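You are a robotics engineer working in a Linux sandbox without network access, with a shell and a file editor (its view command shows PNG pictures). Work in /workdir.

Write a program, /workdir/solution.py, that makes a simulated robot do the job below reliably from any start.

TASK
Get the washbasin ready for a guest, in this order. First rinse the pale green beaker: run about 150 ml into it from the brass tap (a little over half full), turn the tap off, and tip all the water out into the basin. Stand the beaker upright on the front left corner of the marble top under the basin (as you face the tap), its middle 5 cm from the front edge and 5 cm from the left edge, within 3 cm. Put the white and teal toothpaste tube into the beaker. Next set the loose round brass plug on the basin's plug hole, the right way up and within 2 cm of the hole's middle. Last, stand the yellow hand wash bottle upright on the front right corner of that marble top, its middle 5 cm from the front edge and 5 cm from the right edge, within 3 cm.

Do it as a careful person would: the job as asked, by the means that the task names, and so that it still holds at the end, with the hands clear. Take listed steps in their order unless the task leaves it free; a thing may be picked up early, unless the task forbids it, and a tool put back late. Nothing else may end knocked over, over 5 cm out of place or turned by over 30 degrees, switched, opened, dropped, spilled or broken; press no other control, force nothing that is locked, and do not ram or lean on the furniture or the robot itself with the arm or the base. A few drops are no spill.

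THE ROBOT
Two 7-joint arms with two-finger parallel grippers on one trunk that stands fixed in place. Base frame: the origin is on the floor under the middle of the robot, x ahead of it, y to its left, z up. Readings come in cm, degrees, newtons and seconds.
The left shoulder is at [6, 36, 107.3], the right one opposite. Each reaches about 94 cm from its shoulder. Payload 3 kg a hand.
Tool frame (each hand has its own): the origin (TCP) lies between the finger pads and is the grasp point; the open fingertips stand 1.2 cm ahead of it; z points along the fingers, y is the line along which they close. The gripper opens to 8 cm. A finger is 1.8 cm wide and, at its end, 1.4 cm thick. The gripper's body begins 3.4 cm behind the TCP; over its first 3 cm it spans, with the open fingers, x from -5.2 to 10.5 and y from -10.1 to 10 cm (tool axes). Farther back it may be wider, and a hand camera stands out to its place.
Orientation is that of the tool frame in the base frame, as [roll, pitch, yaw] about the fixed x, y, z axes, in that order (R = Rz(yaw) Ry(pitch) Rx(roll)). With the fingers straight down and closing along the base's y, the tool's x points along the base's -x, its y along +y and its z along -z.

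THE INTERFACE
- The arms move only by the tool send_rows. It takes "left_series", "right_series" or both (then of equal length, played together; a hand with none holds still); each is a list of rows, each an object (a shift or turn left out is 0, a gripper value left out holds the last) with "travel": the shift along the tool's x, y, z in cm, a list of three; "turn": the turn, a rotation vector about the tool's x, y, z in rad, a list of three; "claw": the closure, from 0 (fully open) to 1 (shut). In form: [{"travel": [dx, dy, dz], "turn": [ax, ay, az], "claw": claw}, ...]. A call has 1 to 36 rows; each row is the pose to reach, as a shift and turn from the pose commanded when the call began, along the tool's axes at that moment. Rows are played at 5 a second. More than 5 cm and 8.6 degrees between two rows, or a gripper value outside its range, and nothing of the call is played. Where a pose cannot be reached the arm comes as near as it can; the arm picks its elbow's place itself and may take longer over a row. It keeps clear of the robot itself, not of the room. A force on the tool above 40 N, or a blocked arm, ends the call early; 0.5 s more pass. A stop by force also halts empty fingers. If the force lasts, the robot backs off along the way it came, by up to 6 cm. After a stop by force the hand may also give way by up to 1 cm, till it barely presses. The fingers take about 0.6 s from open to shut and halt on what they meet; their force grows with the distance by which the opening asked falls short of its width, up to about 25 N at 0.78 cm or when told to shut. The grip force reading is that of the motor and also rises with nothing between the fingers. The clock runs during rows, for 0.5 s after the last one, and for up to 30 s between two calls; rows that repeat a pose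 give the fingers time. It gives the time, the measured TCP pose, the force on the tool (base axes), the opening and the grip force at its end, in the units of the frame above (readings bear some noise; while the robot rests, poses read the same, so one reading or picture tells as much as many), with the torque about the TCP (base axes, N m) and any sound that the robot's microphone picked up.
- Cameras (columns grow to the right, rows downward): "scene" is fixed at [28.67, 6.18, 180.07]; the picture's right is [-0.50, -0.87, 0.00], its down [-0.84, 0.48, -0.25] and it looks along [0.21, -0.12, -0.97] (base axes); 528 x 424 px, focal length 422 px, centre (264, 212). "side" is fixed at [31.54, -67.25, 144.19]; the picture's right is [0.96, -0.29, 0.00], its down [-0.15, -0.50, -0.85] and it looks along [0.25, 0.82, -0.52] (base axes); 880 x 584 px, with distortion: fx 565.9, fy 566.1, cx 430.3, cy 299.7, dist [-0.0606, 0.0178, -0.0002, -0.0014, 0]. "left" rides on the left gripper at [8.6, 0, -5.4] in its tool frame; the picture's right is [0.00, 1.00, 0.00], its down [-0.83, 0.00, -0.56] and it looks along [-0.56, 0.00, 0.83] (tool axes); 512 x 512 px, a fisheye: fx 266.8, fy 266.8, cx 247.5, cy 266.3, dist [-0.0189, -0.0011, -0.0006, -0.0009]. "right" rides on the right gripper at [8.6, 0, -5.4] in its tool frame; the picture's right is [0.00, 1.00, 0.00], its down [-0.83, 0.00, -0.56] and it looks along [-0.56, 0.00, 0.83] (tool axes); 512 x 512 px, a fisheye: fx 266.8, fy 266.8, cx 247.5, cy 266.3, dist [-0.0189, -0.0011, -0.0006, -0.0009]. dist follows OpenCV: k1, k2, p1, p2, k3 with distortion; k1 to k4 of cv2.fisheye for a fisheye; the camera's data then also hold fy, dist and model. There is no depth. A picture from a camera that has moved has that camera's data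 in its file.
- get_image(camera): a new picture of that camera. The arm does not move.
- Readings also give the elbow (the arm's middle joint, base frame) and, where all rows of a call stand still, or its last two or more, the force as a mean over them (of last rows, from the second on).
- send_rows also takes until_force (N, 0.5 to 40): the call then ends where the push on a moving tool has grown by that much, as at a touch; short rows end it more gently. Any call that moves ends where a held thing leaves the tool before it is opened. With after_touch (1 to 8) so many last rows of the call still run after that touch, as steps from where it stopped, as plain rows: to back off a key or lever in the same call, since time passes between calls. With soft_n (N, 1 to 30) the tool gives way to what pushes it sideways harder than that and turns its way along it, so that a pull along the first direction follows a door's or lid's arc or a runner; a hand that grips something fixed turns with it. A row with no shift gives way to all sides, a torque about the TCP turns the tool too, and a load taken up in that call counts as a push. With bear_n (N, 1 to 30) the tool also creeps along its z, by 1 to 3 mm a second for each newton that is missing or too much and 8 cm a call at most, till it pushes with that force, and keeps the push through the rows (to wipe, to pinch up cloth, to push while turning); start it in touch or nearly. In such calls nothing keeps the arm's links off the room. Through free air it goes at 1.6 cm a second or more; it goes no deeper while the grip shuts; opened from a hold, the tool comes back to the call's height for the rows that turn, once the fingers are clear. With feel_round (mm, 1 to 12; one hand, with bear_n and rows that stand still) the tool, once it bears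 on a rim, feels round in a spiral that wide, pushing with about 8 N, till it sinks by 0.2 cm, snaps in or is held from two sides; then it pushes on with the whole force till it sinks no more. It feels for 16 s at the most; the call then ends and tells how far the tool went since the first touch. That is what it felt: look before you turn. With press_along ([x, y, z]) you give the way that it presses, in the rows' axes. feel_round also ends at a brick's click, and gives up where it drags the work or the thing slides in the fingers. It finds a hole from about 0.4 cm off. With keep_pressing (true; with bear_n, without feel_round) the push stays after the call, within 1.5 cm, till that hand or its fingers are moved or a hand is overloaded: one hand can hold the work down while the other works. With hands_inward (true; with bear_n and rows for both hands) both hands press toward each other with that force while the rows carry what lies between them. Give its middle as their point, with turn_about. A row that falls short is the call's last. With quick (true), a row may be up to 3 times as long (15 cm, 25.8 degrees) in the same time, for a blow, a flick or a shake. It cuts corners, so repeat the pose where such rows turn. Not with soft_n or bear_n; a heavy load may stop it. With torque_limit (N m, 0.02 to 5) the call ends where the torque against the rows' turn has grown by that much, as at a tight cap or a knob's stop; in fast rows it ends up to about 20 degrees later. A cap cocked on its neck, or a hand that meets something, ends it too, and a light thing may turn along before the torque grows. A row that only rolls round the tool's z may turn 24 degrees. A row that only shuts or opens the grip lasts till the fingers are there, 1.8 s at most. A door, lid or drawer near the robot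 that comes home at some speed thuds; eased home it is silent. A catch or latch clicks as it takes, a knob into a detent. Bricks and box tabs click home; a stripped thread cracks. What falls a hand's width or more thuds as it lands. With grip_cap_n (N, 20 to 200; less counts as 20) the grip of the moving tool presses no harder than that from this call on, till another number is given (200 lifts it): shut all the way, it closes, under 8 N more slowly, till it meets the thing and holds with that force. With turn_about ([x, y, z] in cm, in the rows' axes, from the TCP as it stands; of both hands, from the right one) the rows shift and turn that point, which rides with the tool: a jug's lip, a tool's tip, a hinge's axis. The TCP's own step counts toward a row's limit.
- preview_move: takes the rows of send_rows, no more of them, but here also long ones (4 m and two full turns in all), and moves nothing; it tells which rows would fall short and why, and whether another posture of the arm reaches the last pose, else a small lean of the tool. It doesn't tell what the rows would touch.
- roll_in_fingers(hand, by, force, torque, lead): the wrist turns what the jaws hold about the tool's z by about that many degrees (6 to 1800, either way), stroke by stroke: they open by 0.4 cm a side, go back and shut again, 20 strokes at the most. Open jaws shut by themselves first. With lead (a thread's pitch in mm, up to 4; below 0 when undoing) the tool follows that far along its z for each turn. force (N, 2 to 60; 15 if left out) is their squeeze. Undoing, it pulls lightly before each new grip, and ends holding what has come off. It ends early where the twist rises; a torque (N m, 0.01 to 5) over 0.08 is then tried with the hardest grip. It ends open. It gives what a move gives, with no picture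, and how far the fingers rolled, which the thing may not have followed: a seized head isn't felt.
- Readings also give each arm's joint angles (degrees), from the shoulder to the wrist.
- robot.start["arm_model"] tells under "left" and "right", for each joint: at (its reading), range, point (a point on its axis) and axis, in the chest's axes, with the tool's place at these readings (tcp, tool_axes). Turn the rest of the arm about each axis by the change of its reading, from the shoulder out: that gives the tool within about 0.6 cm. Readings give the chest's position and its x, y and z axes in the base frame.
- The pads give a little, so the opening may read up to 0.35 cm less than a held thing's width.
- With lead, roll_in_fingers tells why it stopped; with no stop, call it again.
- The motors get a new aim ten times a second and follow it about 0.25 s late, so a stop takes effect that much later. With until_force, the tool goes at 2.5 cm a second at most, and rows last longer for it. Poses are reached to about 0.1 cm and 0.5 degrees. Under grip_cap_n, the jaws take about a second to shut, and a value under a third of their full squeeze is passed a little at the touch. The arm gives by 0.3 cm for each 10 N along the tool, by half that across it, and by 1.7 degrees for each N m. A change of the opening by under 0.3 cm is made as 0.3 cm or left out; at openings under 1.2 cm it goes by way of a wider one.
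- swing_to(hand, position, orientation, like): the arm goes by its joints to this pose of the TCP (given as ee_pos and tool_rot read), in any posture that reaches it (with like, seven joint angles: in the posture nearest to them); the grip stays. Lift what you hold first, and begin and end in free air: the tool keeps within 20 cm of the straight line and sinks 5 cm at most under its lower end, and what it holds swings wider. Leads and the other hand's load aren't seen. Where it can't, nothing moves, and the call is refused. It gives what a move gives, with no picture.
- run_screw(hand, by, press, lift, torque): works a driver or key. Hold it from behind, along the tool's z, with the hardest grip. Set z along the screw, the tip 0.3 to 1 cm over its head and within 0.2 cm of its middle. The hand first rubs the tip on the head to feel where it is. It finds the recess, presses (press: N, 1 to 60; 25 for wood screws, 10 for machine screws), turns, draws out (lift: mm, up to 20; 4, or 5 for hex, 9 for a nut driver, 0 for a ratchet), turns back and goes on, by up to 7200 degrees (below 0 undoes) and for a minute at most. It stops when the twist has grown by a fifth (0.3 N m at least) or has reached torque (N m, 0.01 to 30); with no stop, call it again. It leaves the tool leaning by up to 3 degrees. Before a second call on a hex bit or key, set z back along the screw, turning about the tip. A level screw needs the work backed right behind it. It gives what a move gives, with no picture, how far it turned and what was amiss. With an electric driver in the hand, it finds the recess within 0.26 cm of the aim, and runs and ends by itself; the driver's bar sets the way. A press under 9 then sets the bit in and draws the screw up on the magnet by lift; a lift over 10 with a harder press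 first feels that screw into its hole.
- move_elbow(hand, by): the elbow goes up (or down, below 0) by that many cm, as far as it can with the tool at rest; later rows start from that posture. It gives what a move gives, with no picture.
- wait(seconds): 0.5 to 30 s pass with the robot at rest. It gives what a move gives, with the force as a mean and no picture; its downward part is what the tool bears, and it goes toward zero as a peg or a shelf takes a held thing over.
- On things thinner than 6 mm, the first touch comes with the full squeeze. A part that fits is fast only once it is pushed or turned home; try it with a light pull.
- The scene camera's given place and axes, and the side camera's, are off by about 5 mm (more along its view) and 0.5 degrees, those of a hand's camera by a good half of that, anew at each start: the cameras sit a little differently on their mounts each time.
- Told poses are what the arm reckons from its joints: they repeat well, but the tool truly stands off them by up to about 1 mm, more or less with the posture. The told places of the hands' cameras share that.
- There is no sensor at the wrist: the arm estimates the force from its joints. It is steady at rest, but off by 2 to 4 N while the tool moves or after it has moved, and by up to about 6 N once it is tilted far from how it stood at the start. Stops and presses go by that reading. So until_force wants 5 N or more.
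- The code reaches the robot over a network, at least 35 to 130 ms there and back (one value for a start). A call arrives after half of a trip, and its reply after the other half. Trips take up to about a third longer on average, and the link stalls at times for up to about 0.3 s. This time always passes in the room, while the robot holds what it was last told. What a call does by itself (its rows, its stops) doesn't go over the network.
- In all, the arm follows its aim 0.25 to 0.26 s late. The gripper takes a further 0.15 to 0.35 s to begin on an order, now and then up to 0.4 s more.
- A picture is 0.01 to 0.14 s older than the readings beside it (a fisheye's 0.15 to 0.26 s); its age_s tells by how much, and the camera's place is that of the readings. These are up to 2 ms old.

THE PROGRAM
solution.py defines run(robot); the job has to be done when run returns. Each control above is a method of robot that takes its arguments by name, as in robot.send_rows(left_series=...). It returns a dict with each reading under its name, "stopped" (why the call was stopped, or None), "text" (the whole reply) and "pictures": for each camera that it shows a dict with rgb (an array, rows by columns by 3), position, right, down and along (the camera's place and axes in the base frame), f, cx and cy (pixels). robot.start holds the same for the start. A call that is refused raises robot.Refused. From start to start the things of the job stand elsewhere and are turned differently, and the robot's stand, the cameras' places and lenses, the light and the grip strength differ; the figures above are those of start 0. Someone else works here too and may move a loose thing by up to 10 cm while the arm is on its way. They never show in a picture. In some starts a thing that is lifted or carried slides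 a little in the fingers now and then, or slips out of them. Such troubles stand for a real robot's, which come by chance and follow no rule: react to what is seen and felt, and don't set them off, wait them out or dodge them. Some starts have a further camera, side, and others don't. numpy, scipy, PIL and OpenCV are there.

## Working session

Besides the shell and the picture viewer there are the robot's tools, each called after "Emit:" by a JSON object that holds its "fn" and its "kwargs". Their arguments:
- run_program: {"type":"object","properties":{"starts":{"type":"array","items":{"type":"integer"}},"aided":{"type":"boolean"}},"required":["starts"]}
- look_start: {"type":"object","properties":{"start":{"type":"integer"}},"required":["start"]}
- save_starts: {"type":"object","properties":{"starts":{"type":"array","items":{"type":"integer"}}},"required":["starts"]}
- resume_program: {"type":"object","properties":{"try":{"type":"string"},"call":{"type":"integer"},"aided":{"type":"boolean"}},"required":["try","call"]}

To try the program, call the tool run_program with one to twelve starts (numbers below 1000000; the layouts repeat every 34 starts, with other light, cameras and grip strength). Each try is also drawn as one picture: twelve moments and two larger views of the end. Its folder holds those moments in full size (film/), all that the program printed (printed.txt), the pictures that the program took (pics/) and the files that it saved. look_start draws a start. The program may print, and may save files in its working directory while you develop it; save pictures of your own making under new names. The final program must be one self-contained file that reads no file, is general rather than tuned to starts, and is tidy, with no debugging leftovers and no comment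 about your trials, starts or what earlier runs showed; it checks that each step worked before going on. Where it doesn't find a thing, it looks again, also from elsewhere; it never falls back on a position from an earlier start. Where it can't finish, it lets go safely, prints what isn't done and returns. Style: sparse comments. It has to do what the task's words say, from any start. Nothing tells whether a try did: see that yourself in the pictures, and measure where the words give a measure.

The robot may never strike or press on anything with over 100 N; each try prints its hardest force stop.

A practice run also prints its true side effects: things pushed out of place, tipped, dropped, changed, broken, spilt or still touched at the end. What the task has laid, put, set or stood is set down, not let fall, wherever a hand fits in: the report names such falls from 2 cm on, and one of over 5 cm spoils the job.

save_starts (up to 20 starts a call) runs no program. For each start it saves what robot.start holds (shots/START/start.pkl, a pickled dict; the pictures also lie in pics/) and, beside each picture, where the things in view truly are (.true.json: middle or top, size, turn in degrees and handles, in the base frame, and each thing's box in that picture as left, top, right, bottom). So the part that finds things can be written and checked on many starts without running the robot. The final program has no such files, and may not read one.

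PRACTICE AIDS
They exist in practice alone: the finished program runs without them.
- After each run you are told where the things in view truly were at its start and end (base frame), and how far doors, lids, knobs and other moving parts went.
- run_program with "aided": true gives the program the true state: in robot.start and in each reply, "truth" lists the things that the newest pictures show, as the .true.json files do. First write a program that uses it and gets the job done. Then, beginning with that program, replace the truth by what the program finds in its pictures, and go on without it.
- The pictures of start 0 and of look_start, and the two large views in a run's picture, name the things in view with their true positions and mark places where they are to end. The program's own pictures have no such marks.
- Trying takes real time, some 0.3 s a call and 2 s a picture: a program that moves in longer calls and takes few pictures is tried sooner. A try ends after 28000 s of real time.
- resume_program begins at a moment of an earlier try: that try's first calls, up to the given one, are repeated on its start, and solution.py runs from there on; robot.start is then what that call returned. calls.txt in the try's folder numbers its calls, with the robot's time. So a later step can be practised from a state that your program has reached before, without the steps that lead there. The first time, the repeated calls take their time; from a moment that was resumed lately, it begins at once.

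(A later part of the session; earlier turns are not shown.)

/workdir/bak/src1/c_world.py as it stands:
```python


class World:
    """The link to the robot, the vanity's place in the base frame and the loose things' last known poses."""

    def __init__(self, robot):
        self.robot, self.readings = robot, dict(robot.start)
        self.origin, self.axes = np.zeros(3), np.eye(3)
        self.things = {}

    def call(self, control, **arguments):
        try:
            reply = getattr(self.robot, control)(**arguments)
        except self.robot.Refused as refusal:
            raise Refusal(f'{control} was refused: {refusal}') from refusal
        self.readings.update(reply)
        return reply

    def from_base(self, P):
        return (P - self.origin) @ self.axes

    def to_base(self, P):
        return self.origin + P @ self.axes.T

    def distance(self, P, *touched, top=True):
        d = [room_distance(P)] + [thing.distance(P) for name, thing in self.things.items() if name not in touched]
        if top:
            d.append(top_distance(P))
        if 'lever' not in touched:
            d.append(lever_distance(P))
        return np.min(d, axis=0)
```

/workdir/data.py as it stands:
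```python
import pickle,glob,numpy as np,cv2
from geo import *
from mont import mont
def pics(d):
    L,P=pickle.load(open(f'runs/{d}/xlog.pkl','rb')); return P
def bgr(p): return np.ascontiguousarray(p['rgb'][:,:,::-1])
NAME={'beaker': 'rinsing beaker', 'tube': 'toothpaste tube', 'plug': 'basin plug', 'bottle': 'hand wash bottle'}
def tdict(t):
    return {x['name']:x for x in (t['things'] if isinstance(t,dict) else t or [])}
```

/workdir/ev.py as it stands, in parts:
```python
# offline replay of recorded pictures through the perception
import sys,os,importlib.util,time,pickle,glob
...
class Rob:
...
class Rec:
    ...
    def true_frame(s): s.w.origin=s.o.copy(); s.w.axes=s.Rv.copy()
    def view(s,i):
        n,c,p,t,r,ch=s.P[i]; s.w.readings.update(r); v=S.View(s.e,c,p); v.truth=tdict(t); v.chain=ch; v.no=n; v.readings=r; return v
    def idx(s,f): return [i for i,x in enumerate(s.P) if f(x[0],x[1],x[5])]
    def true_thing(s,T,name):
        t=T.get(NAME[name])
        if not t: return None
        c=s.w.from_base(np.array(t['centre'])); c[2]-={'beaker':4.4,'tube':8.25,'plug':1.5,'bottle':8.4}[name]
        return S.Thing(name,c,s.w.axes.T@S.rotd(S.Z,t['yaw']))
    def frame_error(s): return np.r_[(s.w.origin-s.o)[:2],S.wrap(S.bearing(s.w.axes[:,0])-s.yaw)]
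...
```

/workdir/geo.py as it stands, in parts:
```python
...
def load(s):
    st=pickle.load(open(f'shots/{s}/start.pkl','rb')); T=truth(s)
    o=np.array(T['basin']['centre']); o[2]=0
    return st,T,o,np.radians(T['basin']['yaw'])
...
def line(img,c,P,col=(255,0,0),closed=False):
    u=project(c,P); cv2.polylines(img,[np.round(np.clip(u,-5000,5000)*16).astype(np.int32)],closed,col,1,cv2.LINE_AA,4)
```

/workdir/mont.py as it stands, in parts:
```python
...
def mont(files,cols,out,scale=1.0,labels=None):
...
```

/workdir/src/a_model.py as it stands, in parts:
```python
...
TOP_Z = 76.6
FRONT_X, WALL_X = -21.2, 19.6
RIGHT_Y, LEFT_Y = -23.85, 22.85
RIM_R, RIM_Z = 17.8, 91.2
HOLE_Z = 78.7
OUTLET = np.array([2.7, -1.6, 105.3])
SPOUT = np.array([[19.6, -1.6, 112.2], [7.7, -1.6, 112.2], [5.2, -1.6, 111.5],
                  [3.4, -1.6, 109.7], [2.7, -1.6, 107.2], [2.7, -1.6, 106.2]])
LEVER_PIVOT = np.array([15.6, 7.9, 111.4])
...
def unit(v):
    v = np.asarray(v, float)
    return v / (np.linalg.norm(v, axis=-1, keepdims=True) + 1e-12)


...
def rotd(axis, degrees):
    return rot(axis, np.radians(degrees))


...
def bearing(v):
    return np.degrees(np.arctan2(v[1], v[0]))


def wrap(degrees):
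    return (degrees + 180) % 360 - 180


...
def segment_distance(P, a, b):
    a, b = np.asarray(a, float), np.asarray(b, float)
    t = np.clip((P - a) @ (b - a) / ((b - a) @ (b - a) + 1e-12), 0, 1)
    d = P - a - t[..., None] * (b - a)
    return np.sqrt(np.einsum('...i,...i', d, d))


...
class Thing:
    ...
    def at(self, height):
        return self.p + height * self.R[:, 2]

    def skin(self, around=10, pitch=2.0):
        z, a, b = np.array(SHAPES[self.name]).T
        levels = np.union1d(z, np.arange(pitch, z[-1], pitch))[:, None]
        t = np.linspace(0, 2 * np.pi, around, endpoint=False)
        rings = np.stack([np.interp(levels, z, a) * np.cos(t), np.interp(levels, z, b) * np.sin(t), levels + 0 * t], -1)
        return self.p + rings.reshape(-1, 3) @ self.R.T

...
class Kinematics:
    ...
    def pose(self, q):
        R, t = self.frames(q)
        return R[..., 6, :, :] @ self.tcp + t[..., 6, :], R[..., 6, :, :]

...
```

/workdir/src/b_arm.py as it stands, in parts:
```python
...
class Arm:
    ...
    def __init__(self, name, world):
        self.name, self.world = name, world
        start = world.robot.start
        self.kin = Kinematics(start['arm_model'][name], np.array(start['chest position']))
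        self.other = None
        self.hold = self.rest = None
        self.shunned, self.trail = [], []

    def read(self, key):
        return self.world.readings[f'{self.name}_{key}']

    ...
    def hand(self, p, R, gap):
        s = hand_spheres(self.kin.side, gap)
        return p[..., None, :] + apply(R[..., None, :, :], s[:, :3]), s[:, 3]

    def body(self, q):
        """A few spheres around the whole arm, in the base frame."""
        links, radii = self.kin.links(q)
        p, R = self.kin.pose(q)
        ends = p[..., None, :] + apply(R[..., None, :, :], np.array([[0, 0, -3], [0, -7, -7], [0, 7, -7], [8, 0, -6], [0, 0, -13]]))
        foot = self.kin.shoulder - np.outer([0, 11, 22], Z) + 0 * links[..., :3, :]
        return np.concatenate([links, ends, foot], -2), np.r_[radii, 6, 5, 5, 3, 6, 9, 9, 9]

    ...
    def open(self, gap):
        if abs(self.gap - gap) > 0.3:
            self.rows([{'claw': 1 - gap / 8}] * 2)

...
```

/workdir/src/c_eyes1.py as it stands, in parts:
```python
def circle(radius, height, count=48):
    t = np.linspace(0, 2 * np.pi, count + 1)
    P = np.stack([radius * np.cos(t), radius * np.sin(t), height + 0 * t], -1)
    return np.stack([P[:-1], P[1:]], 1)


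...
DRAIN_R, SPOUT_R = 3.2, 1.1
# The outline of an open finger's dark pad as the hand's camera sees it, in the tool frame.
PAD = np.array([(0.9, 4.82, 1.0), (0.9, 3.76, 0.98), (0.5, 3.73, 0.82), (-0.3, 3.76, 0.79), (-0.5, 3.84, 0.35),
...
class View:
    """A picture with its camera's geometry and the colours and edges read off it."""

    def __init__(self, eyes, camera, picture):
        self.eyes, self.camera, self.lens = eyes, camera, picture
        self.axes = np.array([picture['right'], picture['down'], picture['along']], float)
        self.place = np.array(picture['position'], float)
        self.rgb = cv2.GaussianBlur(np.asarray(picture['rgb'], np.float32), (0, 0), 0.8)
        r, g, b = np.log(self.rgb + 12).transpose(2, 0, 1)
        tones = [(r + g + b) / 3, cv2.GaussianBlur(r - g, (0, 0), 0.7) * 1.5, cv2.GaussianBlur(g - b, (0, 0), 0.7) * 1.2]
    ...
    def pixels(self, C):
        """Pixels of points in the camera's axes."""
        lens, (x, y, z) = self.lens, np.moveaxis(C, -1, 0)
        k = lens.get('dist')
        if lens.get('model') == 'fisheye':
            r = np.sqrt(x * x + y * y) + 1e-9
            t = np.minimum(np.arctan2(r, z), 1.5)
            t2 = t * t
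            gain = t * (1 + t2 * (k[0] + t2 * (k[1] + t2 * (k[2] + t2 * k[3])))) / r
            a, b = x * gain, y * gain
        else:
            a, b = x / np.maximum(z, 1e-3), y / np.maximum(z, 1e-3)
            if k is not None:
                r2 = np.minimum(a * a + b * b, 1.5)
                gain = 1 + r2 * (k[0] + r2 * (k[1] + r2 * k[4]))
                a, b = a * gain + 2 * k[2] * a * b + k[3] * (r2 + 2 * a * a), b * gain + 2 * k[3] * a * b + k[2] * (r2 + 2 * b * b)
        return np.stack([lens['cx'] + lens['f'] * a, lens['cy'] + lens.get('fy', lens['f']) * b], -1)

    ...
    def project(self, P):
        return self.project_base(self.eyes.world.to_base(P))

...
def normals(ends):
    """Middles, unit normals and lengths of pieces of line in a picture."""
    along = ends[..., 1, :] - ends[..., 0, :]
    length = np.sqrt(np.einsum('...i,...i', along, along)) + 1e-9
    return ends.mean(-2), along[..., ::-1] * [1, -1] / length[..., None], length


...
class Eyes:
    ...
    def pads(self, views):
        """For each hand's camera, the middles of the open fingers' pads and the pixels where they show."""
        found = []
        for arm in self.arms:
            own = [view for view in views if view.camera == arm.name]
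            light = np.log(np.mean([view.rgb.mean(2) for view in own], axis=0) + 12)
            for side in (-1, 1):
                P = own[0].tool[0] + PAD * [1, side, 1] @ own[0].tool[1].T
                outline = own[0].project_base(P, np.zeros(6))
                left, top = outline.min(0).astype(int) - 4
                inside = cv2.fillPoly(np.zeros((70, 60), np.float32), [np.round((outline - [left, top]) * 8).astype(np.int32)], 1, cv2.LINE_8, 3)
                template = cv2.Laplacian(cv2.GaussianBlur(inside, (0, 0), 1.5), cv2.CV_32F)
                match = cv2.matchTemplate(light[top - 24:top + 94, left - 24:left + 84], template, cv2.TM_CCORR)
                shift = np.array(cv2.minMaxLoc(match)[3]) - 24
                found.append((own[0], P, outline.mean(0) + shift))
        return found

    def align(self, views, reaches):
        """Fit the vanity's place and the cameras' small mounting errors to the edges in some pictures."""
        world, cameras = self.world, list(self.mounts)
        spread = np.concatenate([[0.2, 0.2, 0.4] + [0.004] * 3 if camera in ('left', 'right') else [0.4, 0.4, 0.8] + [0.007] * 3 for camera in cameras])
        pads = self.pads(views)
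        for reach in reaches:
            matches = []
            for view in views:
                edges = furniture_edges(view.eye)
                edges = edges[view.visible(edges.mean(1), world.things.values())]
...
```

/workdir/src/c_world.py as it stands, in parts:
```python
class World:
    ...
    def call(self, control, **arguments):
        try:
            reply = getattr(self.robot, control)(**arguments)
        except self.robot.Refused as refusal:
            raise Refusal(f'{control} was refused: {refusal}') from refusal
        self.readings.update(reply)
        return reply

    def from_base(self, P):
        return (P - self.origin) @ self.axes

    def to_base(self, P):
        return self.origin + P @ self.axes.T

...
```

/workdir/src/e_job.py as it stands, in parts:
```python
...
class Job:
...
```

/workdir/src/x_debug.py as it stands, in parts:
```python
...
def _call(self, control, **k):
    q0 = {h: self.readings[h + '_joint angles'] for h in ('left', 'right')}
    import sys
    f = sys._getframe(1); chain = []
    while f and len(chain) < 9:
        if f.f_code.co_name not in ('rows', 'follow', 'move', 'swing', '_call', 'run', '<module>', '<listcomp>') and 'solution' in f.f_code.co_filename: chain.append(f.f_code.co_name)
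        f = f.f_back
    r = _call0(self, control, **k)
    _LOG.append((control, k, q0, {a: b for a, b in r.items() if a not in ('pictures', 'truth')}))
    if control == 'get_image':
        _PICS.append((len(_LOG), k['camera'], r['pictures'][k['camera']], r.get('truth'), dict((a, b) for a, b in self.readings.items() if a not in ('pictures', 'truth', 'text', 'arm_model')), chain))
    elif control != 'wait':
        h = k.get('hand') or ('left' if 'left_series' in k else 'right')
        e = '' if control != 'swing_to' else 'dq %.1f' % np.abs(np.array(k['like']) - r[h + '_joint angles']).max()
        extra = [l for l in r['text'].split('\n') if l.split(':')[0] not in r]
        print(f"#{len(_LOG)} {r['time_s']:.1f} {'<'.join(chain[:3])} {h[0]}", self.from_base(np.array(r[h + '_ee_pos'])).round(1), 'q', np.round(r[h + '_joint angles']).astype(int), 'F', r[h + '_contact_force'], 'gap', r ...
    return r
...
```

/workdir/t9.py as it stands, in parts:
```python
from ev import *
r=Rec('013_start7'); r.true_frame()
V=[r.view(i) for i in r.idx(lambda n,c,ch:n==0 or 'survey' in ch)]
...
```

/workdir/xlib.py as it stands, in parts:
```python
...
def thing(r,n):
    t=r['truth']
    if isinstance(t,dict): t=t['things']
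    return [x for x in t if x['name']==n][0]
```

View /workdir/v/a.png

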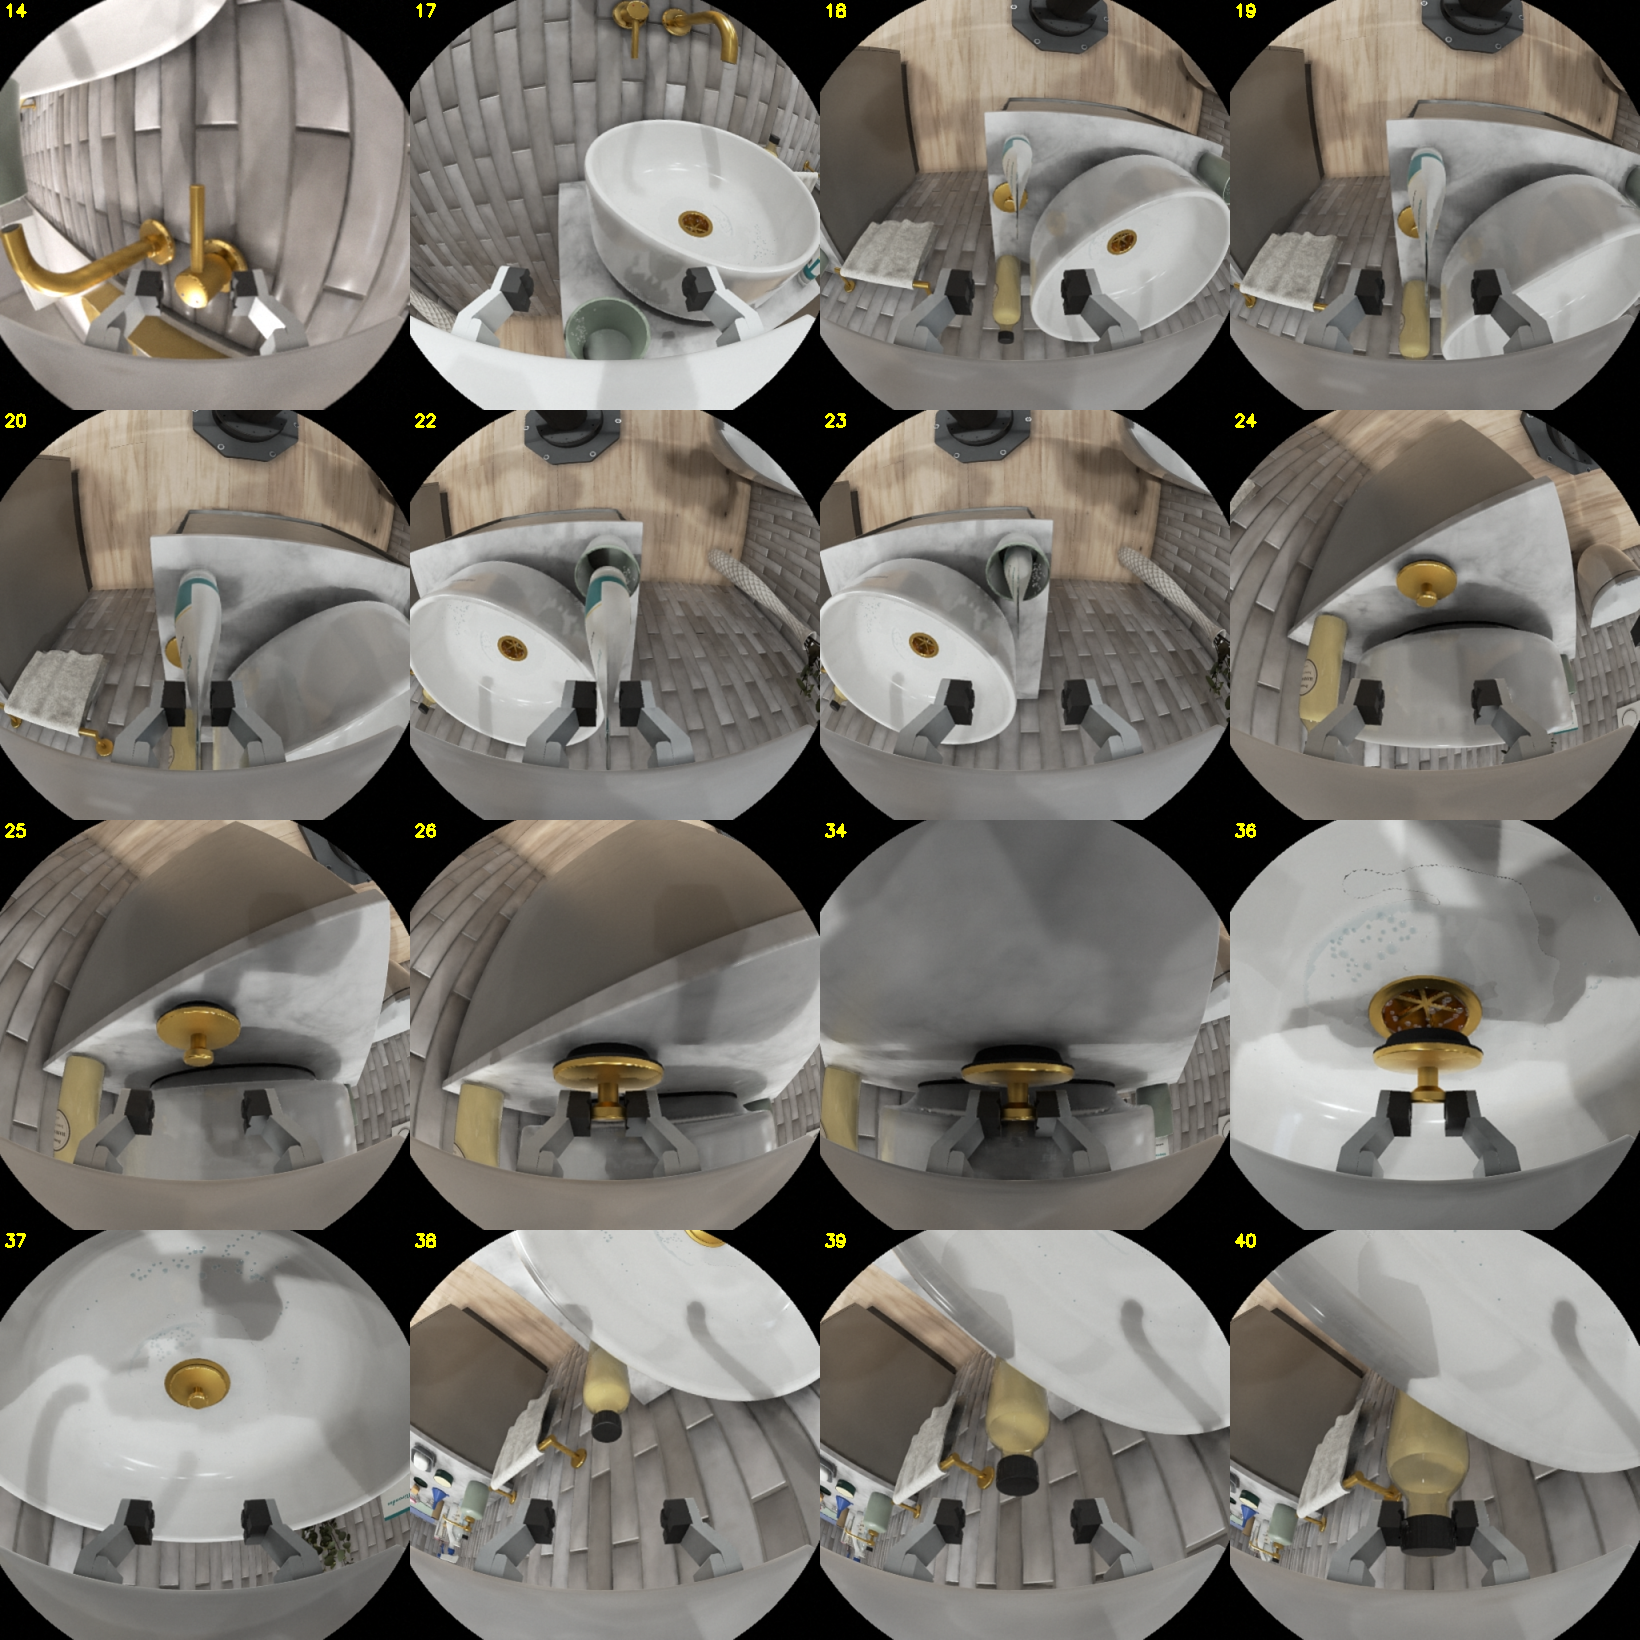

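```bash
cd /workdir && cat > t11.py <<'EOF'
import os; os.environ['EYES']='c_eyes1.py'
from ev import *
# close-ups of each thing with a ruler, at the true pose
out=[]
for d,sel in (('013_start7',{'beaker':[9,10],'tube':[12,6,7],'plug':[25,26,36],'bottle':[6,39,24,38]}),):
    r=Rec(d); r.true_frame()
    V=[r.view(i) for i in r.idx(lambda n,c,ch:n==0 or 'survey' in ch)]
    r.e.align(V,[8,5,3,2]); print(r.frame_error()); o,A=r.w.origin.copy(),r.w.axes.copy()
    for name,ii in sel.items():
        for i in ii:
            v=r.view(i); t=r.true_thing(v.truth,name)
            if t is None: continue
            H=t.height; c=t.at(H/2); eye=v.eye; a=S.unit(c-eye); rt=S.unit(np.cross(a,S.Z)); n=400; span=max(H*1.25,7.5)
            # picture on the vertical plane through the axis
            xs=(np.arange(n)-n/2)*span/n; P=c+xs[None,:,None]*rt-xs[:,None,None]*S.Z
            uv=v.project(P).astype(np.float32); im=cv2.remap(bgr(v.lens),uv[...,0],uv[...,1],cv2.INTER_CUBIC)
            for h in range(0,int(H)+2):
                y=int(n/2-(h-H/2)*n/span); cv2.line(im,(0,y),(14,y),(0,0,255),1); cv2.putText(im,str(h),(16,y+4),0,.35,(0,0,255),1); cv2.circle(im,(n//2,y),1,(0,0,255),-1)
            for w in range(-4,5):
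                x=int(n/2+w*n/span); cv2.line(im,(x,0),(x,10),(0,0,255),1)
            cv2.putText(im,'%d el%.0f'%(i,np.degrees(np.arcsin(-a[2]))),(300,390),0,.5,(0,255,255),1)
            out.append(im)
mont(out,4,'v/a.png')
EOF
python3 t11.py
```

```text
[0.09 0.03 0.15]
```

View /workdir/v/a.png

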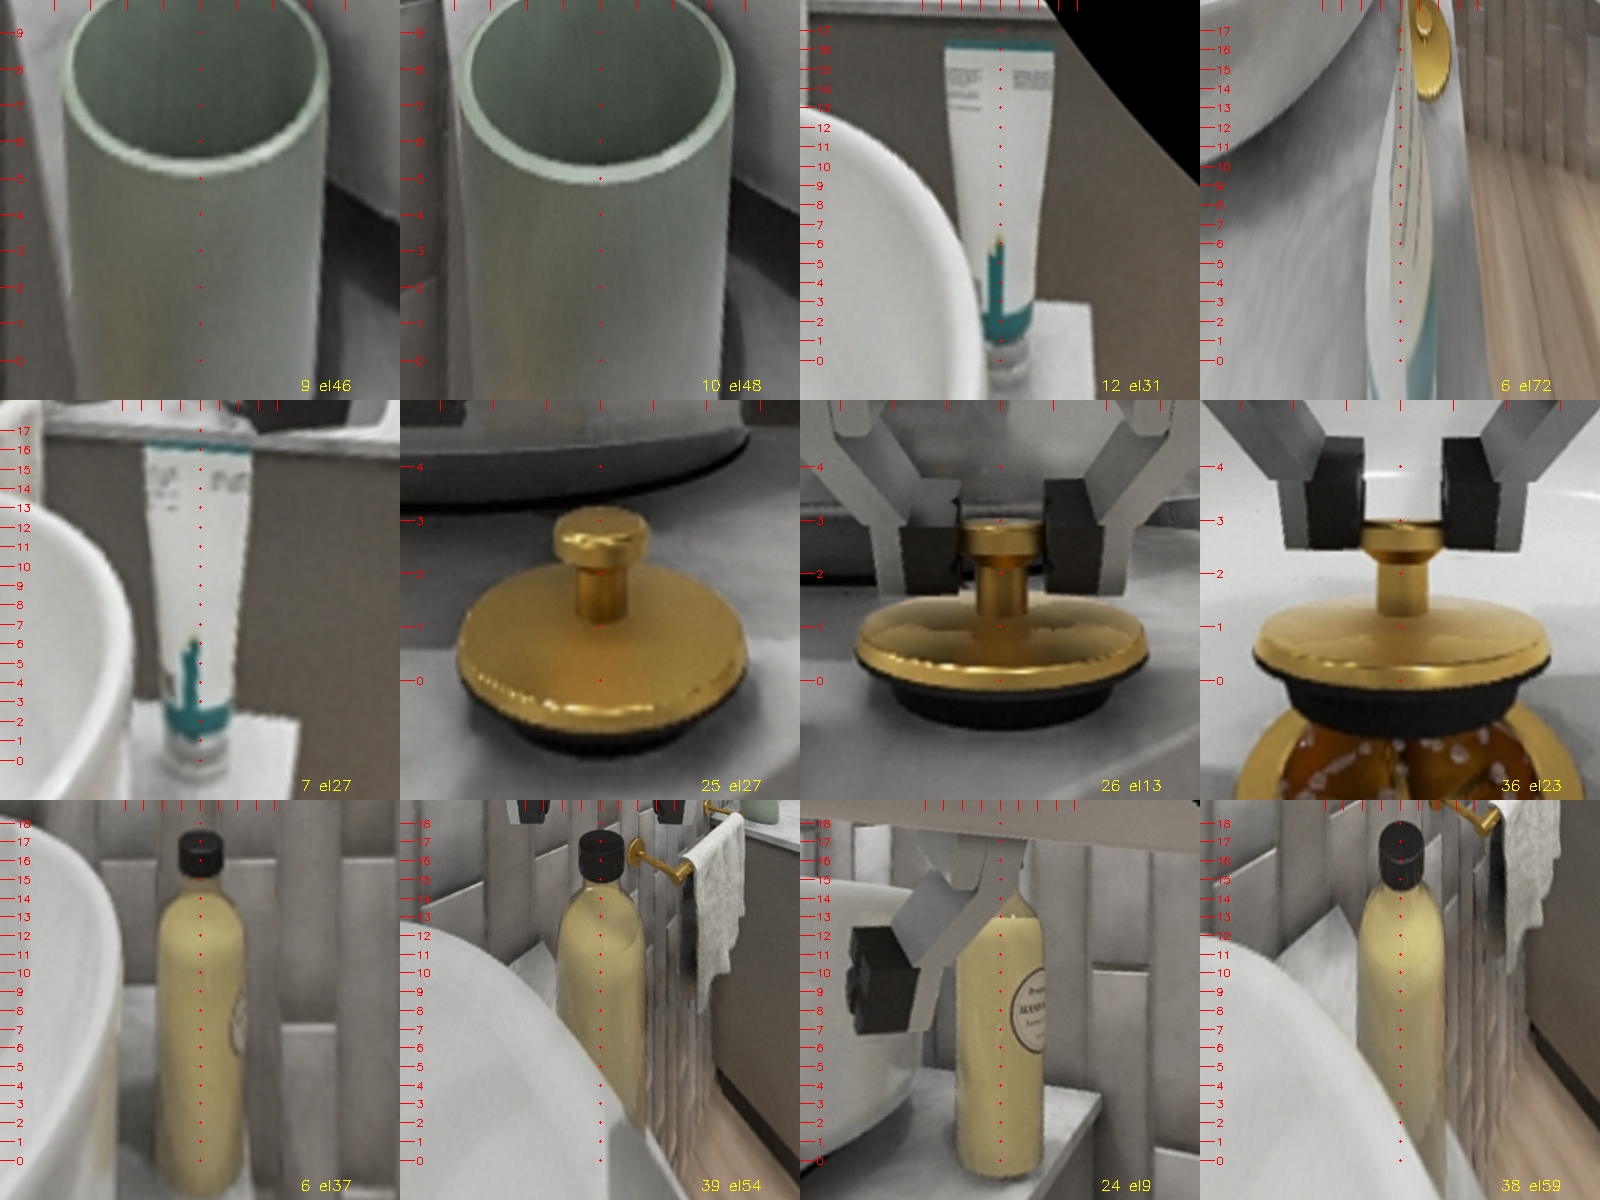

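```bash
cd /workdir && cp -r src bak/src2 && python3 - <<'EOF'
s=open('src/a_model.py').read()
s=s.replace("OUTLET = np.array([2.7, -1.6, 105.3])","OUTLET = np.array([2.9, -1.5, 105.3])")
s=s.replace("""SPOUT = np.array([[19.6, -1.6, 112.2], [7.7, -1.6, 112.2], [5.2, -1.6, 111.5],
                  [3.4, -1.6, 109.7], [2.7, -1.6, 107.2], [2.7, -1.6, 106.2]])""","""SPOUT = np.array([[19.6, -1.5, 112.2], [7.9, -1.5, 112.2], [5.4, -1.5, 111.5],
                  [3.6, -1.5, 109.7], [2.9, -1.5, 107.2], [2.9, -1.5, 106.2]])""")
open('src/a_model.py','w').write(s)
EOF
cat > src/c_eyes.py <<'EOF'


def circle(radius, height, count=48):
    t = np.linspace(0, 2 * np.pi, count + 1)
    P = np.stack([radius * np.cos(t), radius * np.sin(t), height + 0 * t], -1)
    return np.stack([P[:-1], P[1:]], 1)


def pieces(a, b, pitch=1.5):
    P = np.linspace(a, b, int(np.linalg.norm(np.subtract(b, a)) / pitch) + 2)
    return np.stack([P[:-1], P[1:]], 1)


class Body:
    """A surface through rings of height, half width, half thickness and the paint up to the next ring."""

    def __init__(self, rings, around=24):
        bands = [pieces(a[:3], b[:3])[:, 0] for a, b in zip(rings, rings[1:])]
        z, a, b = np.vstack(bands + [rings[-1][:3]]).T[:, :, None]
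        t = np.linspace(0, 2 * np.pi, around, endpoint=False)
        V = np.stack([a * np.cos(t), b * np.sin(t), z + 0 * t], -1)
        W = np.roll(V, -1, 1)
        self.middles = (V[1:] + V[:-1] + W[1:] + W[:-1]).reshape(-1, 3) / 4
        self.normals = np.cross(W[1:] - V[:-1], V[1:] - W[:-1]).reshape(-1, 3) / 2
        self.paints = np.repeat([ring[3] for ring in rings[:-1]], [len(band) * around for band in bands])
        face = np.arange(len(self.paints)).reshape(-1, around)
        self.edges = np.concatenate([np.stack([V, W], 2)[1:-1], np.stack([V[:-1], V[1:]], 2)]).reshape(-1, 2, 3)
        self.sides = np.concatenate([np.stack([face[:-1], face[1:]], 2), np.stack([face, np.roll(face, 1, 1)], 2)]).reshape(-1, 2)
        self.drawn = self.paints[self.sides[:, 0]] != self.paints[self.sides[:, 1]]

    def facing(self, eyes):
        """The faces' areas as seen from some places; below zero where they are turned away."""
        return (eyes @ self.normals.T - (self.middles * self.normals).sum(1)) / cdist(eyes, self.middles)

    def outline(self, facing):
        a, b = (facing > 0)[:, self.sides.T].transpose(1, 0, 2)
        return np.nonzero((a != b) | self.drawn & a)


BODIES = {
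    'beaker': Body([(0, 0, 0, ''), (0, 2.8, 2.8, ''), (0.3, 3.1, 3.1, ''), (8.8, 3.52, 3.52, 'rim'), (8.8, 3.25, 3.25, 'green'),
                    (8.8, 0, 0, '')]),
    'tube': Body([(0, 0, 0, ''), (0, 1.35, 1.35, ''), (1.7, 1.35, 1.35, ''), (2.1, 1.75, 1.75, 'teal'), (3.5, 1.85, 1.7, 'white'),
                  (9, 2.35, 1.15, 'white'), (15.9, 2.8, 0.08, 'teal'), (16.5, 2.8, 0.06, 'teal'), (16.5, 0, 0, '')]),
    'plug': Body([(0, 0, 0, 'black'), (0, 2.0, 2.0, 'black'), (0.7, 2.2, 2.2, 'black'), (0.75, 2.7, 2.7, 'gold'), (1.1, 2.65, 2.65, 'gold'),
                  (1.3, 0.48, 0.48, 'gold'), (2.4, 0.48, 0.48, 'gold'), (2.5, 0.85, 0.85, 'gold'), (3.0, 0.82, 0.82, 'gold'), (3.0, 0, 0, '')]),
    'bottle': Body([(0, 0, 0, 'yellow'), (0, 2.1, 2.1, 'yellow'), (0.3, 2.38, 2.38, 'yellow'), (12.3, 2.38, 2.38, 'yellow'),
                    (13.3, 1.95, 1.95, 'yellow'), (14.4, 1.05, 1.05, ''), (15.6, 1.05, 1.05, ''), (15.7, 1.22, 1.22, 'black'),
                    (17.1, 1.22, 1.22, 'black'), (17.1, 0, 0, '')]),
}
BASIN = Body([(80.8, 16.9, 16.9, ''), (84, 17.35, 17.35, ''), (90.75, 17.72, 17.72, ''), (91.1, 17.56, 17.56, ''),
              (91.26, 17.2, 17.2, ''), (91.26, 0, 0, '')], 72)
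DRAIN = circle(3.06, HOLE_Z + 0.1, 20)
# The outline of an open finger's dark pad as the hand's camera sees it, in the tool frame.
PAD = np.array([(0.9, 4.86, 1.0), (0.9, 3.8, 0.98), (0.5, 3.77, 0.82), (-0.3, 3.8, 0.79), (-0.5, 3.88, 0.35),
                (-0.5, 3.81, -0.65), (-0.5, 4.6, -0.68), (0.9, 4.84, -0.47)])


def furniture_edges(eye):
    """Pieces of the washbasin's outlines that show from a place."""
    basin = BASIN.edges[BASIN.outline(BASIN.facing(eye[None]))[1]]
    edges = [basin[basin[:, :, 2].min(1) > 82], DRAIN]
    for a, b, outside in (((FRONT_X, RIGHT_Y), (FRONT_X, LEFT_Y), eye[0] < FRONT_X),
                          ((FRONT_X, RIGHT_Y), (WALL_X - 3, RIGHT_Y), eye[1] < RIGHT_Y),
                          ((FRONT_X, LEFT_Y), (WALL_X - 3, LEFT_Y), eye[1] > LEFT_Y)):
        edges.append(pieces((*a, TOP_Z - 1.1 * outside), (*b, TOP_Z - 1.1 * outside)))
    for a, b in zip(SPOUT, SPOUT[1:]):
        side = unit(np.cross(b - a, eye - a)) * 1.07
        edges += [pieces(a + s, b + s) for s in (side, -side)]
    return np.concatenate(edges)


def behind_basin(P, eye):
    """Whether the basin's wall lies between points and an eye."""
    sight = eye - P
    below = np.clip((RIM_Z - P[..., 2]) / np.maximum(sight[..., 2], 1e-6), 0, 1)
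    level, start = sight[..., :2], P[..., :2]
    nearest = np.clip(-(start * level).sum(-1) / ((level ** 2).sum(-1) + 1e-9), 0, below)
    here, least, last = (np.linalg.norm(start + t[..., None] * level, axis=-1) for t in (0 * below, nearest, below))
    return (below > 0) & np.where(here < 16.5, last > 16.5, least < np.minimum(here, 17.5) - 0.15)


def normals(ends):
    """Middles, unit normals and lengths of pieces of line in a picture."""
    along = ends[..., 1, :] - ends[..., 0, :]
    length = np.sqrt(np.einsum('...i,...i', along, along)) + 1e-9
    return ends.mean(-2), along[..., ::-1] * [1, -1] / length[..., None], length


def sample(image, uv):
    points = np.clip(uv, -9, 4000).reshape(-1, 2).astype(np.float32)
    padded = np.resize(points, (len(points) // 1024 + 1, 1024, 2))
    values = cv2.remap(image, padded, None, cv2.INTER_LINEAR)
    return values.reshape(-1, *image.shape[2:])[:len(points)].reshape(*uv.shape[:-1], *image.shape[2:])


def softened(errors):
    return np.sign(errors) * np.sqrt(np.log1p(errors ** 2))


def above(value, low, high):
    return np.clip((value - low) / (high - low), 0, 1)


class View:
    """A picture with its camera's geometry and the colours and edges read off it."""

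    def __init__(self, eyes, camera, picture):
        self.eyes, self.camera, self.lens = eyes, camera, picture
        self.axes = np.array([picture['right'], picture['down'], picture['along']], float)
        self.place = np.array(picture['position'], float)
        self.rgb = cv2.GaussianBlur(np.asarray(picture['rgb'], np.float32), (0, 0), 0.7)
        r, g, b = np.log(self.rgb + 12).transpose(2, 0, 1)
        self.light, self.chroma = (r + g + b) / 3, cv2.GaussianBlur(np.dstack([r - g, g - b]), (0, 0), 0.7)
        self.tool = next((arm.base_pose for arm in eyes.arms if arm.name == camera), None)
        self.robot = [arm.body(arm.q) if arm.name != camera else [part[:8] for part in arm.hand(*arm.kin.pose(arm.q), arm.gap)]
                      for arm in eyes.arms]
        self.structures = {}

    def pixels(self, C):
        """Pixels of points in the camera's axes."""
        lens, (x, y, z) = self.lens, np.moveaxis(C, -1, 0)
        k = lens.get('dist')
        if lens.get('model') == 'fisheye':
            r = np.sqrt(x * x + y * y) + 1e-9
            t = np.minimum(np.arctan2(r, z), 1.5)
            t2 = t * t
            gain = t * (1 + t2 * (k[0] + t2 * (k[1] + t2 * (k[2] + t2 * k[3])))) / r
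            a, b = x * gain, y * gain
        else:
            a, b = x / np.maximum(z, 1e-3), y / np.maximum(z, 1e-3)
            if k is not None:
                r2 = np.minimum(a * a + b * b, 1.5)
                gain = 1 + r2 * (k[0] + r2 * (k[1] + r2 * k[4]))
                a, b = a * gain + 2 * k[2] * a * b + k[3] * (r2 + 2 * a * a), b * gain + 2 * k[3] * a * b + k[2] * (r2 + 2 * b * b)
        return np.stack([lens['cx'] + lens['f'] * a, lens['cy'] + lens.get('fy', lens['f']) * b], -1)

    def project_base(self, P, mount=None):
        mount = self.eyes.mounts[self.camera] if mount is None else mount
        return self.pixels((P - self.place - mount[:3] @ self.axes) @ (self.axes.T @ Rotation.from_rotvec(mount[3:]).as_matrix()))

    def project(self, P):
        return self.project_base(self.eyes.world.to_base(P))

    @property
    def eye(self):
        return self.eyes.world.from_base(self.place + self.eyes.mounts[self.camera][:3] @ self.axes)

    def depths(self, things=()):
        """For each pixel, how far the sight is free of the robot and of some things."""
        depth = np.full(self.light.shape, 999, np.float32)
        if self.tool:
            rows, columns = np.indices(depth.shape)
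            a, b = (columns - self.lens['cx']) / self.lens['f'], (rows - self.lens['cy']) / self.lens['f']
            depth[(np.hypot(a, b) > 1.0) | (b > 0.66 - 0.23 * a ** 2)] = 0
        covers = [(np.linalg.norm(thing.at(thing.height / 2) - self.eye), self.project(thing.skin())) for thing in things]
        for centres, radii in self.robot:
            for centre, radius in zip(centres, radii):
                sight = centre - self.place
                if sight @ self.axes[2] > radius:
                    across = unit(np.cross(sight, self.axes[1]))
                    rim = centre + radius * circle(1.05, 0, 12)[:, 0] @ [across, unit(np.cross(sight, across)), Z]
                    covers.append((np.linalg.norm(sight) - radius, self.project_base(rim)))
        for distance, outline in sorted(covers, key=lambda cover: -cover[0]):
            cover = cv2.fillConvexPoly(np.zeros(depth.shape, np.uint8), cv2.convexHull(np.clip(outline, -9999, 9999).astype(np.int32)), 1)
            depth[(cover > 0) & (depth > distance)] = distance
        return cv2.erode(depth, np.ones((3, 3)), borderValue=0)

    def shows(self, P, uv, depth):
        eye = self.eye
        return (sample(depth, uv) > np.linalg.norm(P - eye, axis=-1)) & ~behind_basin(P, eye)

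    def contrast(self, uv, normal, blur=1):
        """From 0 to 1: how clearly an edge runs across a direction at some pixels."""
        if blur not in self.structures:
            tones = np.dstack([self.light, self.chroma * np.float32([1.5, 1.2])])
            tones = cv2.GaussianBlur(tones, (0, 0), blur) if blur > 1 else tones
            gx, gy = (cv2.Sobel(tones, cv2.CV_32F, *order, scale=np.hypot(blur, 1) / 8) for order in ((1, 0), (0, 1)))
            xx, xy, yy = (gx * gx).sum(2), (gx * gy).sum(2), (gy * gy).sum(2)
            peak = cv2.dilate(np.sqrt(xx + yy), np.ones((2 * blur + 3,) * 2)) + 0.025
            self.structures[blur] = np.dstack([xx, xy, yy]) / peak[..., None] ** 2
        xx, xy, yy = np.moveaxis(sample(self.structures[blur], uv), -1, 0)
        a, b = normal[..., 0], normal[..., 1]
        across = np.maximum(xx * a * a + 2 * xy * a * b + yy * b * b, 0)
        return np.maximum(np.sqrt(across) - np.sqrt(np.maximum(xx + yy - across, 0)), 0)

    def paint(self, name, uv):
        """From 0 to 1: how much some pixels look like a paint."""
        red, yellow = np.moveaxis(sample(self.chroma, uv) - self.eyes.casts[self.camera], -1, 0)
        if name == 'gold':
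            return above(yellow, 0.3, 0.55) * above(red, 0.0, 0.1)
        return 0 * red


class Eyes:
    def __init__(self, world, left, right):
        self.world, self.arms = world, (left, right)
        self.mounts = {camera: np.zeros(6) for camera in world.robot.start['pictures']}
        self.casts = {camera: np.zeros(2) for camera in self.mounts}
        self.first = []

    def snap(self, camera):
        time.sleep(0.3)
        return View(self, camera, self.world.call('get_image', camera=camera)['pictures'][camera])

    def overview(self):
        return [self.snap(camera) for camera in self.mounts if camera not in ('left', 'right')]

    def locate(self):
        """Find the basin by its rim and brass drain, then the way the washbasin faces by its outlines."""
        world = self.world
        views = self.first = [View(self, camera, picture) for camera, picture in world.robot.start['pictures'].items()]
        places = np.mgrid[35:95:0.75, -40:50:0.75, 0:1].reshape(3, -1).T
        scene = next(view for view in views if view.camera == 'scene')
        uv, normal, _ = normals(scene.project_base(places[:, None, None] + circle(RIM_R - 0.2, RIM_Z, 32)))
        gold = scene.paint('gold', scene.project_base(places[:, None] + circle(2.2, HOLE_Z, 8)[:, 0]))
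        world.origin = places[np.argmax(scene.contrast(uv, normal, 2).mean(1) + 0.3 * gold.mean(1))]
        depths, scores = [view.depths() for view in views], {}
        for yaw in range(-90, 91, 2):
            world.axes, scores[yaw] = rotd(Z, yaw), 0
            for view, depth in zip(views, depths):
                edges = furniture_edges(view.eye)
                uv, normal, _ = normals(view.project(edges))
                spout = view.paint('gold', view.project(np.linspace(SPOUT[0], SPOUT[1], 20)))
                scores[yaw] += (view.contrast(uv, normal, 4) - 0.2) @ view.shows(edges.mean(1), uv, depth) + spout.sum()
        world.axes = rotd(Z, max(scores, key=scores.get))
        self.scores = scores
        return self.align(views, [10, 6, 3])

    def pads(self, views):
        """For each hand's camera, the middles of the open fingers' pads and the pixels where they show."""
        found = []
        for arm in self.arms:
            own = [view for view in views if view.camera == arm.name]
            light = np.log(np.mean([view.rgb.mean(2) for view in own], axis=0) + 12)
            for side in (-1, 1):
                P = own[0].tool[0] + PAD * [1, side, 1] @ own[0].tool[1].T
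                outline = own[0].project_base(P, np.zeros(6))
                left, top = outline.min(0).astype(int) - 4
                inside = cv2.fillPoly(np.zeros((70, 60), np.float32), [np.round((outline - [left, top]) * 8).astype(np.int32)], 1, cv2.LINE_8, 3)
                template = cv2.Laplacian(cv2.GaussianBlur(inside, (0, 0), 1.5), cv2.CV_32F)
                match = cv2.matchTemplate(light[top - 24:top + 94, left - 24:left + 84], template, cv2.TM_CCORR)
                shift = np.array(cv2.minMaxLoc(match)[3]) - 24
                found.append((own[0], P, outline.mean(0) + shift))
        return found

    def align(self, views, reaches):
        """Fit the vanity's place and the cameras' small mounting errors to the edges in some pictures."""
        world, cameras = self.world, list(self.mounts)
        spread = np.concatenate([np.array([0.2, 0.2, 0.4, 0.004, 0.004, 0.004]) * (1 if camera in ('left', 'right') else 1.8)
                                 for camera in cameras])
        pads, depths = self.pads(views), [view.depths(world.things.values()) for view in views]
        for reach in reaches:
            matches, steps = [], np.arange(-reach, reach + 0.1, 0.25)
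            for view, depth in zip(views, depths):
                edges = furniture_edges(view.eye)
                P, (uv, normal, _) = edges.mean(1), normals(view.project(edges))
                contrast = view.contrast(uv[:, None] + steps[:, None] * normal[:, None], normal[:, None])
                best = np.argmax(contrast * np.exp(-0.5 * (steps / reach) ** 2), axis=1)
                weight = np.minimum(contrast[np.arange(len(best)), best] / 0.6, 1) * (np.abs(steps[best]) < reach)
                matches.append([view] + [a[view.shows(P, uv, depth)] for a in (P, uv + steps[best, None] * normal, normal, weight)])

            def misfit(x):
                mounts, turn = dict(zip(cameras, (x[3:] * spread).reshape(-1, 6))), rotd(Z, x[2])
                errors = [weight * ((view.project_base(P @ turn.T + [x[0], x[1], 0], mounts[view.camera]) - uv) * normal).sum(1)
                          for view, P, uv, normal, weight in matches]
                shifts = [view.project_base(P, mounts[view.camera]).mean(0) - uv for view, P, uv in pads]
                return np.r_[0.5 * softened(np.concatenate(errors) / max(0.6, reach / 4)),
                             3 * softened(np.concatenate(shifts) / max(2, reach)), x[3:]]

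            start = np.r_[world.origin[:2], bearing(world.axes[:, 0]), np.concatenate(list(self.mounts.values())) / spread]
            x = least_squares(misfit, start, max_nfev=8).x
            world.origin, world.axes = np.r_[x[:2], 0], rotd(Z, x[2])
            self.mounts.update(zip(cameras, (x[3:] * spread).reshape(-1, 6)))
        self.matches, self.padm = matches, pads
        return np.mean(np.concatenate([weight * (np.abs(((view.project(P) - uv) * normal).sum(1)) < 1)
                                       for view, P, uv, normal, weight in matches]))

    def calibrate(self, views):
        """Measure the vanity and the cameras from closer by; the basin and the marble tell each camera's colour cast."""
        views = self.first + views
        quality = self.align(views, [8, 5, 3, 2])
        white = np.concatenate([circle(r, z)[:, 0] for r, z in ((8, 79.3), (12, 80.2), (16, 85), (17.5, 87), (20.5, TOP_Z))])
        for camera in self.casts:
            tints = [np.zeros((1, 2))]
            for view in views:
                if view.camera == camera:
                    uv = view.project(white)
                    tints.append(sample(view.chroma, uv)[view.shows(white, uv, view.depths()) & (sample(view.rgb, uv).max(1) < 235)])
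            self.casts[camera] = np.median(np.concatenate(tints), axis=0)
        return quality
EOF
cat > t12.py <<'EOF'
from ev import *
# coarse location on the saved starts
for n in range(34):
    st,T,o,y=load(n); rob=Rob(); rob.start=st
    job=S.Job(rob); t=time.time(); q=job.eyes.locate(); w=job.world
    sc=job.eyes.scores; b=max(sc,key=sc.get); sec=max(v for k,v in sc.items() if abs(k-b)>8)
    print(n,'q %.2f'%q,np.r_[(w.origin-o)[:2],S.wrap(S.bearing(w.axes[:,0])-np.degrees(y))],b,'%.0f %.0f'%(sc[b],sec),'t %.1f'%(time.time()-t))
EOF
python3 t12.py
```

```text
0 q 0.85 [ 0.04 -0.09 -0.03] 0 201 142 t 1.0
1 q 0.85 [ 0.05 -0.05 -0.2 ] 0 228 125 t 1.1
2 q 0.81 [0.08 0.14 0.14] 48 214 101 t 1.2
3 q 0.85 [-0.14  0.02  0.29] 0 332 174 t 1.1
4 q 0.79 [0.09 0.11 0.1 ] 0 171 83 t 1.2
5 q 0.79 [ 0.01 -0.05 -0.01] 2 212 97 t 1.1
6 q 0.82 [0.01 0.02 0.05] 46 231 138 t 1.1
7 q 0.85 [-0.02 -0.06 -0.05] 0 269 153 t 1.0
8 q 0.81 [ 0.02  0.06 -0.06] -2 96 54 t 1.1
9 q 0.80 [ 0.14 -0.09  0.15] 0 288 179 t 1.1
10 q 0.78 [ 0.08  0.12 -0.08] 0 183 86 t 1.1
11 q 0.79 [-0.05 -0.17  0.06] 2 171 99 t 1.1
12 q 0.82 [ 0.1  -0.14 -0.12] 0 234 132 t 1.1
13 q 0.80 [ 0.33  0.06 -0.25] 2 194 121 t 1.2
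14 q 0.81 [ 0.08 -0.    0.11] 46 233 147 t 1.2
15 q 0.77 [-0.04  0.08  0.09] -2 176 86 t 1.2
16 q 0.76 [-0.04  0.12  0.08] 48 248 132 t 1.2
17 q 0.79 [0.18 0.03 0.01] 0 204 133 t 1.1
18 q 0.84 [ 0.09 -0.15  0.01] 0 308 196 t 1.1
19 q 0.82 [ 0.15 -0.02  0.02] 0 221 103 t 1.2
20 q 0.81 [0.02 0.08 0.06] 0 185 61 t 1.0
21 q 0.83 [ 0.07 -0.02 -0.06] 0 195 111 t 1.0
22 q 0.84 [ 0.07 -0.07 -0.12] 0 265 144 t 1.0
23 q 0.83 [ 0.08 -0.03  0.11] 0 250 144 t 1.0
24 q 0.81 [0.15 0.   0.09] 0 271 137 t 1.1
25 q 0.81 [0.16 0.09 0.11] 46 271 132 t 1.1
26 q 0.78 [ 0.1  -0.04  0.1 ] 44 167 85 t 1.0
27 q 0.82 [-0.06 -0.07  0.07] 0 252 144 t 1.0
28 q 0.78 [0.04 0.17 0.13] 46 289 145 t 1.0
29 q 0.80 [ 0.02 -0.1  -0.05] 0 208 101 t 1.0
30 q 0.82 [-0.15 -0.02  0.01] 46 361 169 t 1.1
31 q 0.80 [-0.01 -0.05 -0.16] 0 223 124 t 1.0
32 q 0.81 [ 0.02 -0.1  -0.11] 0 231 111 t 1.0
33 q 0.83 [-0.1   0.16  0.16] 46 330 156 t 1.1
```

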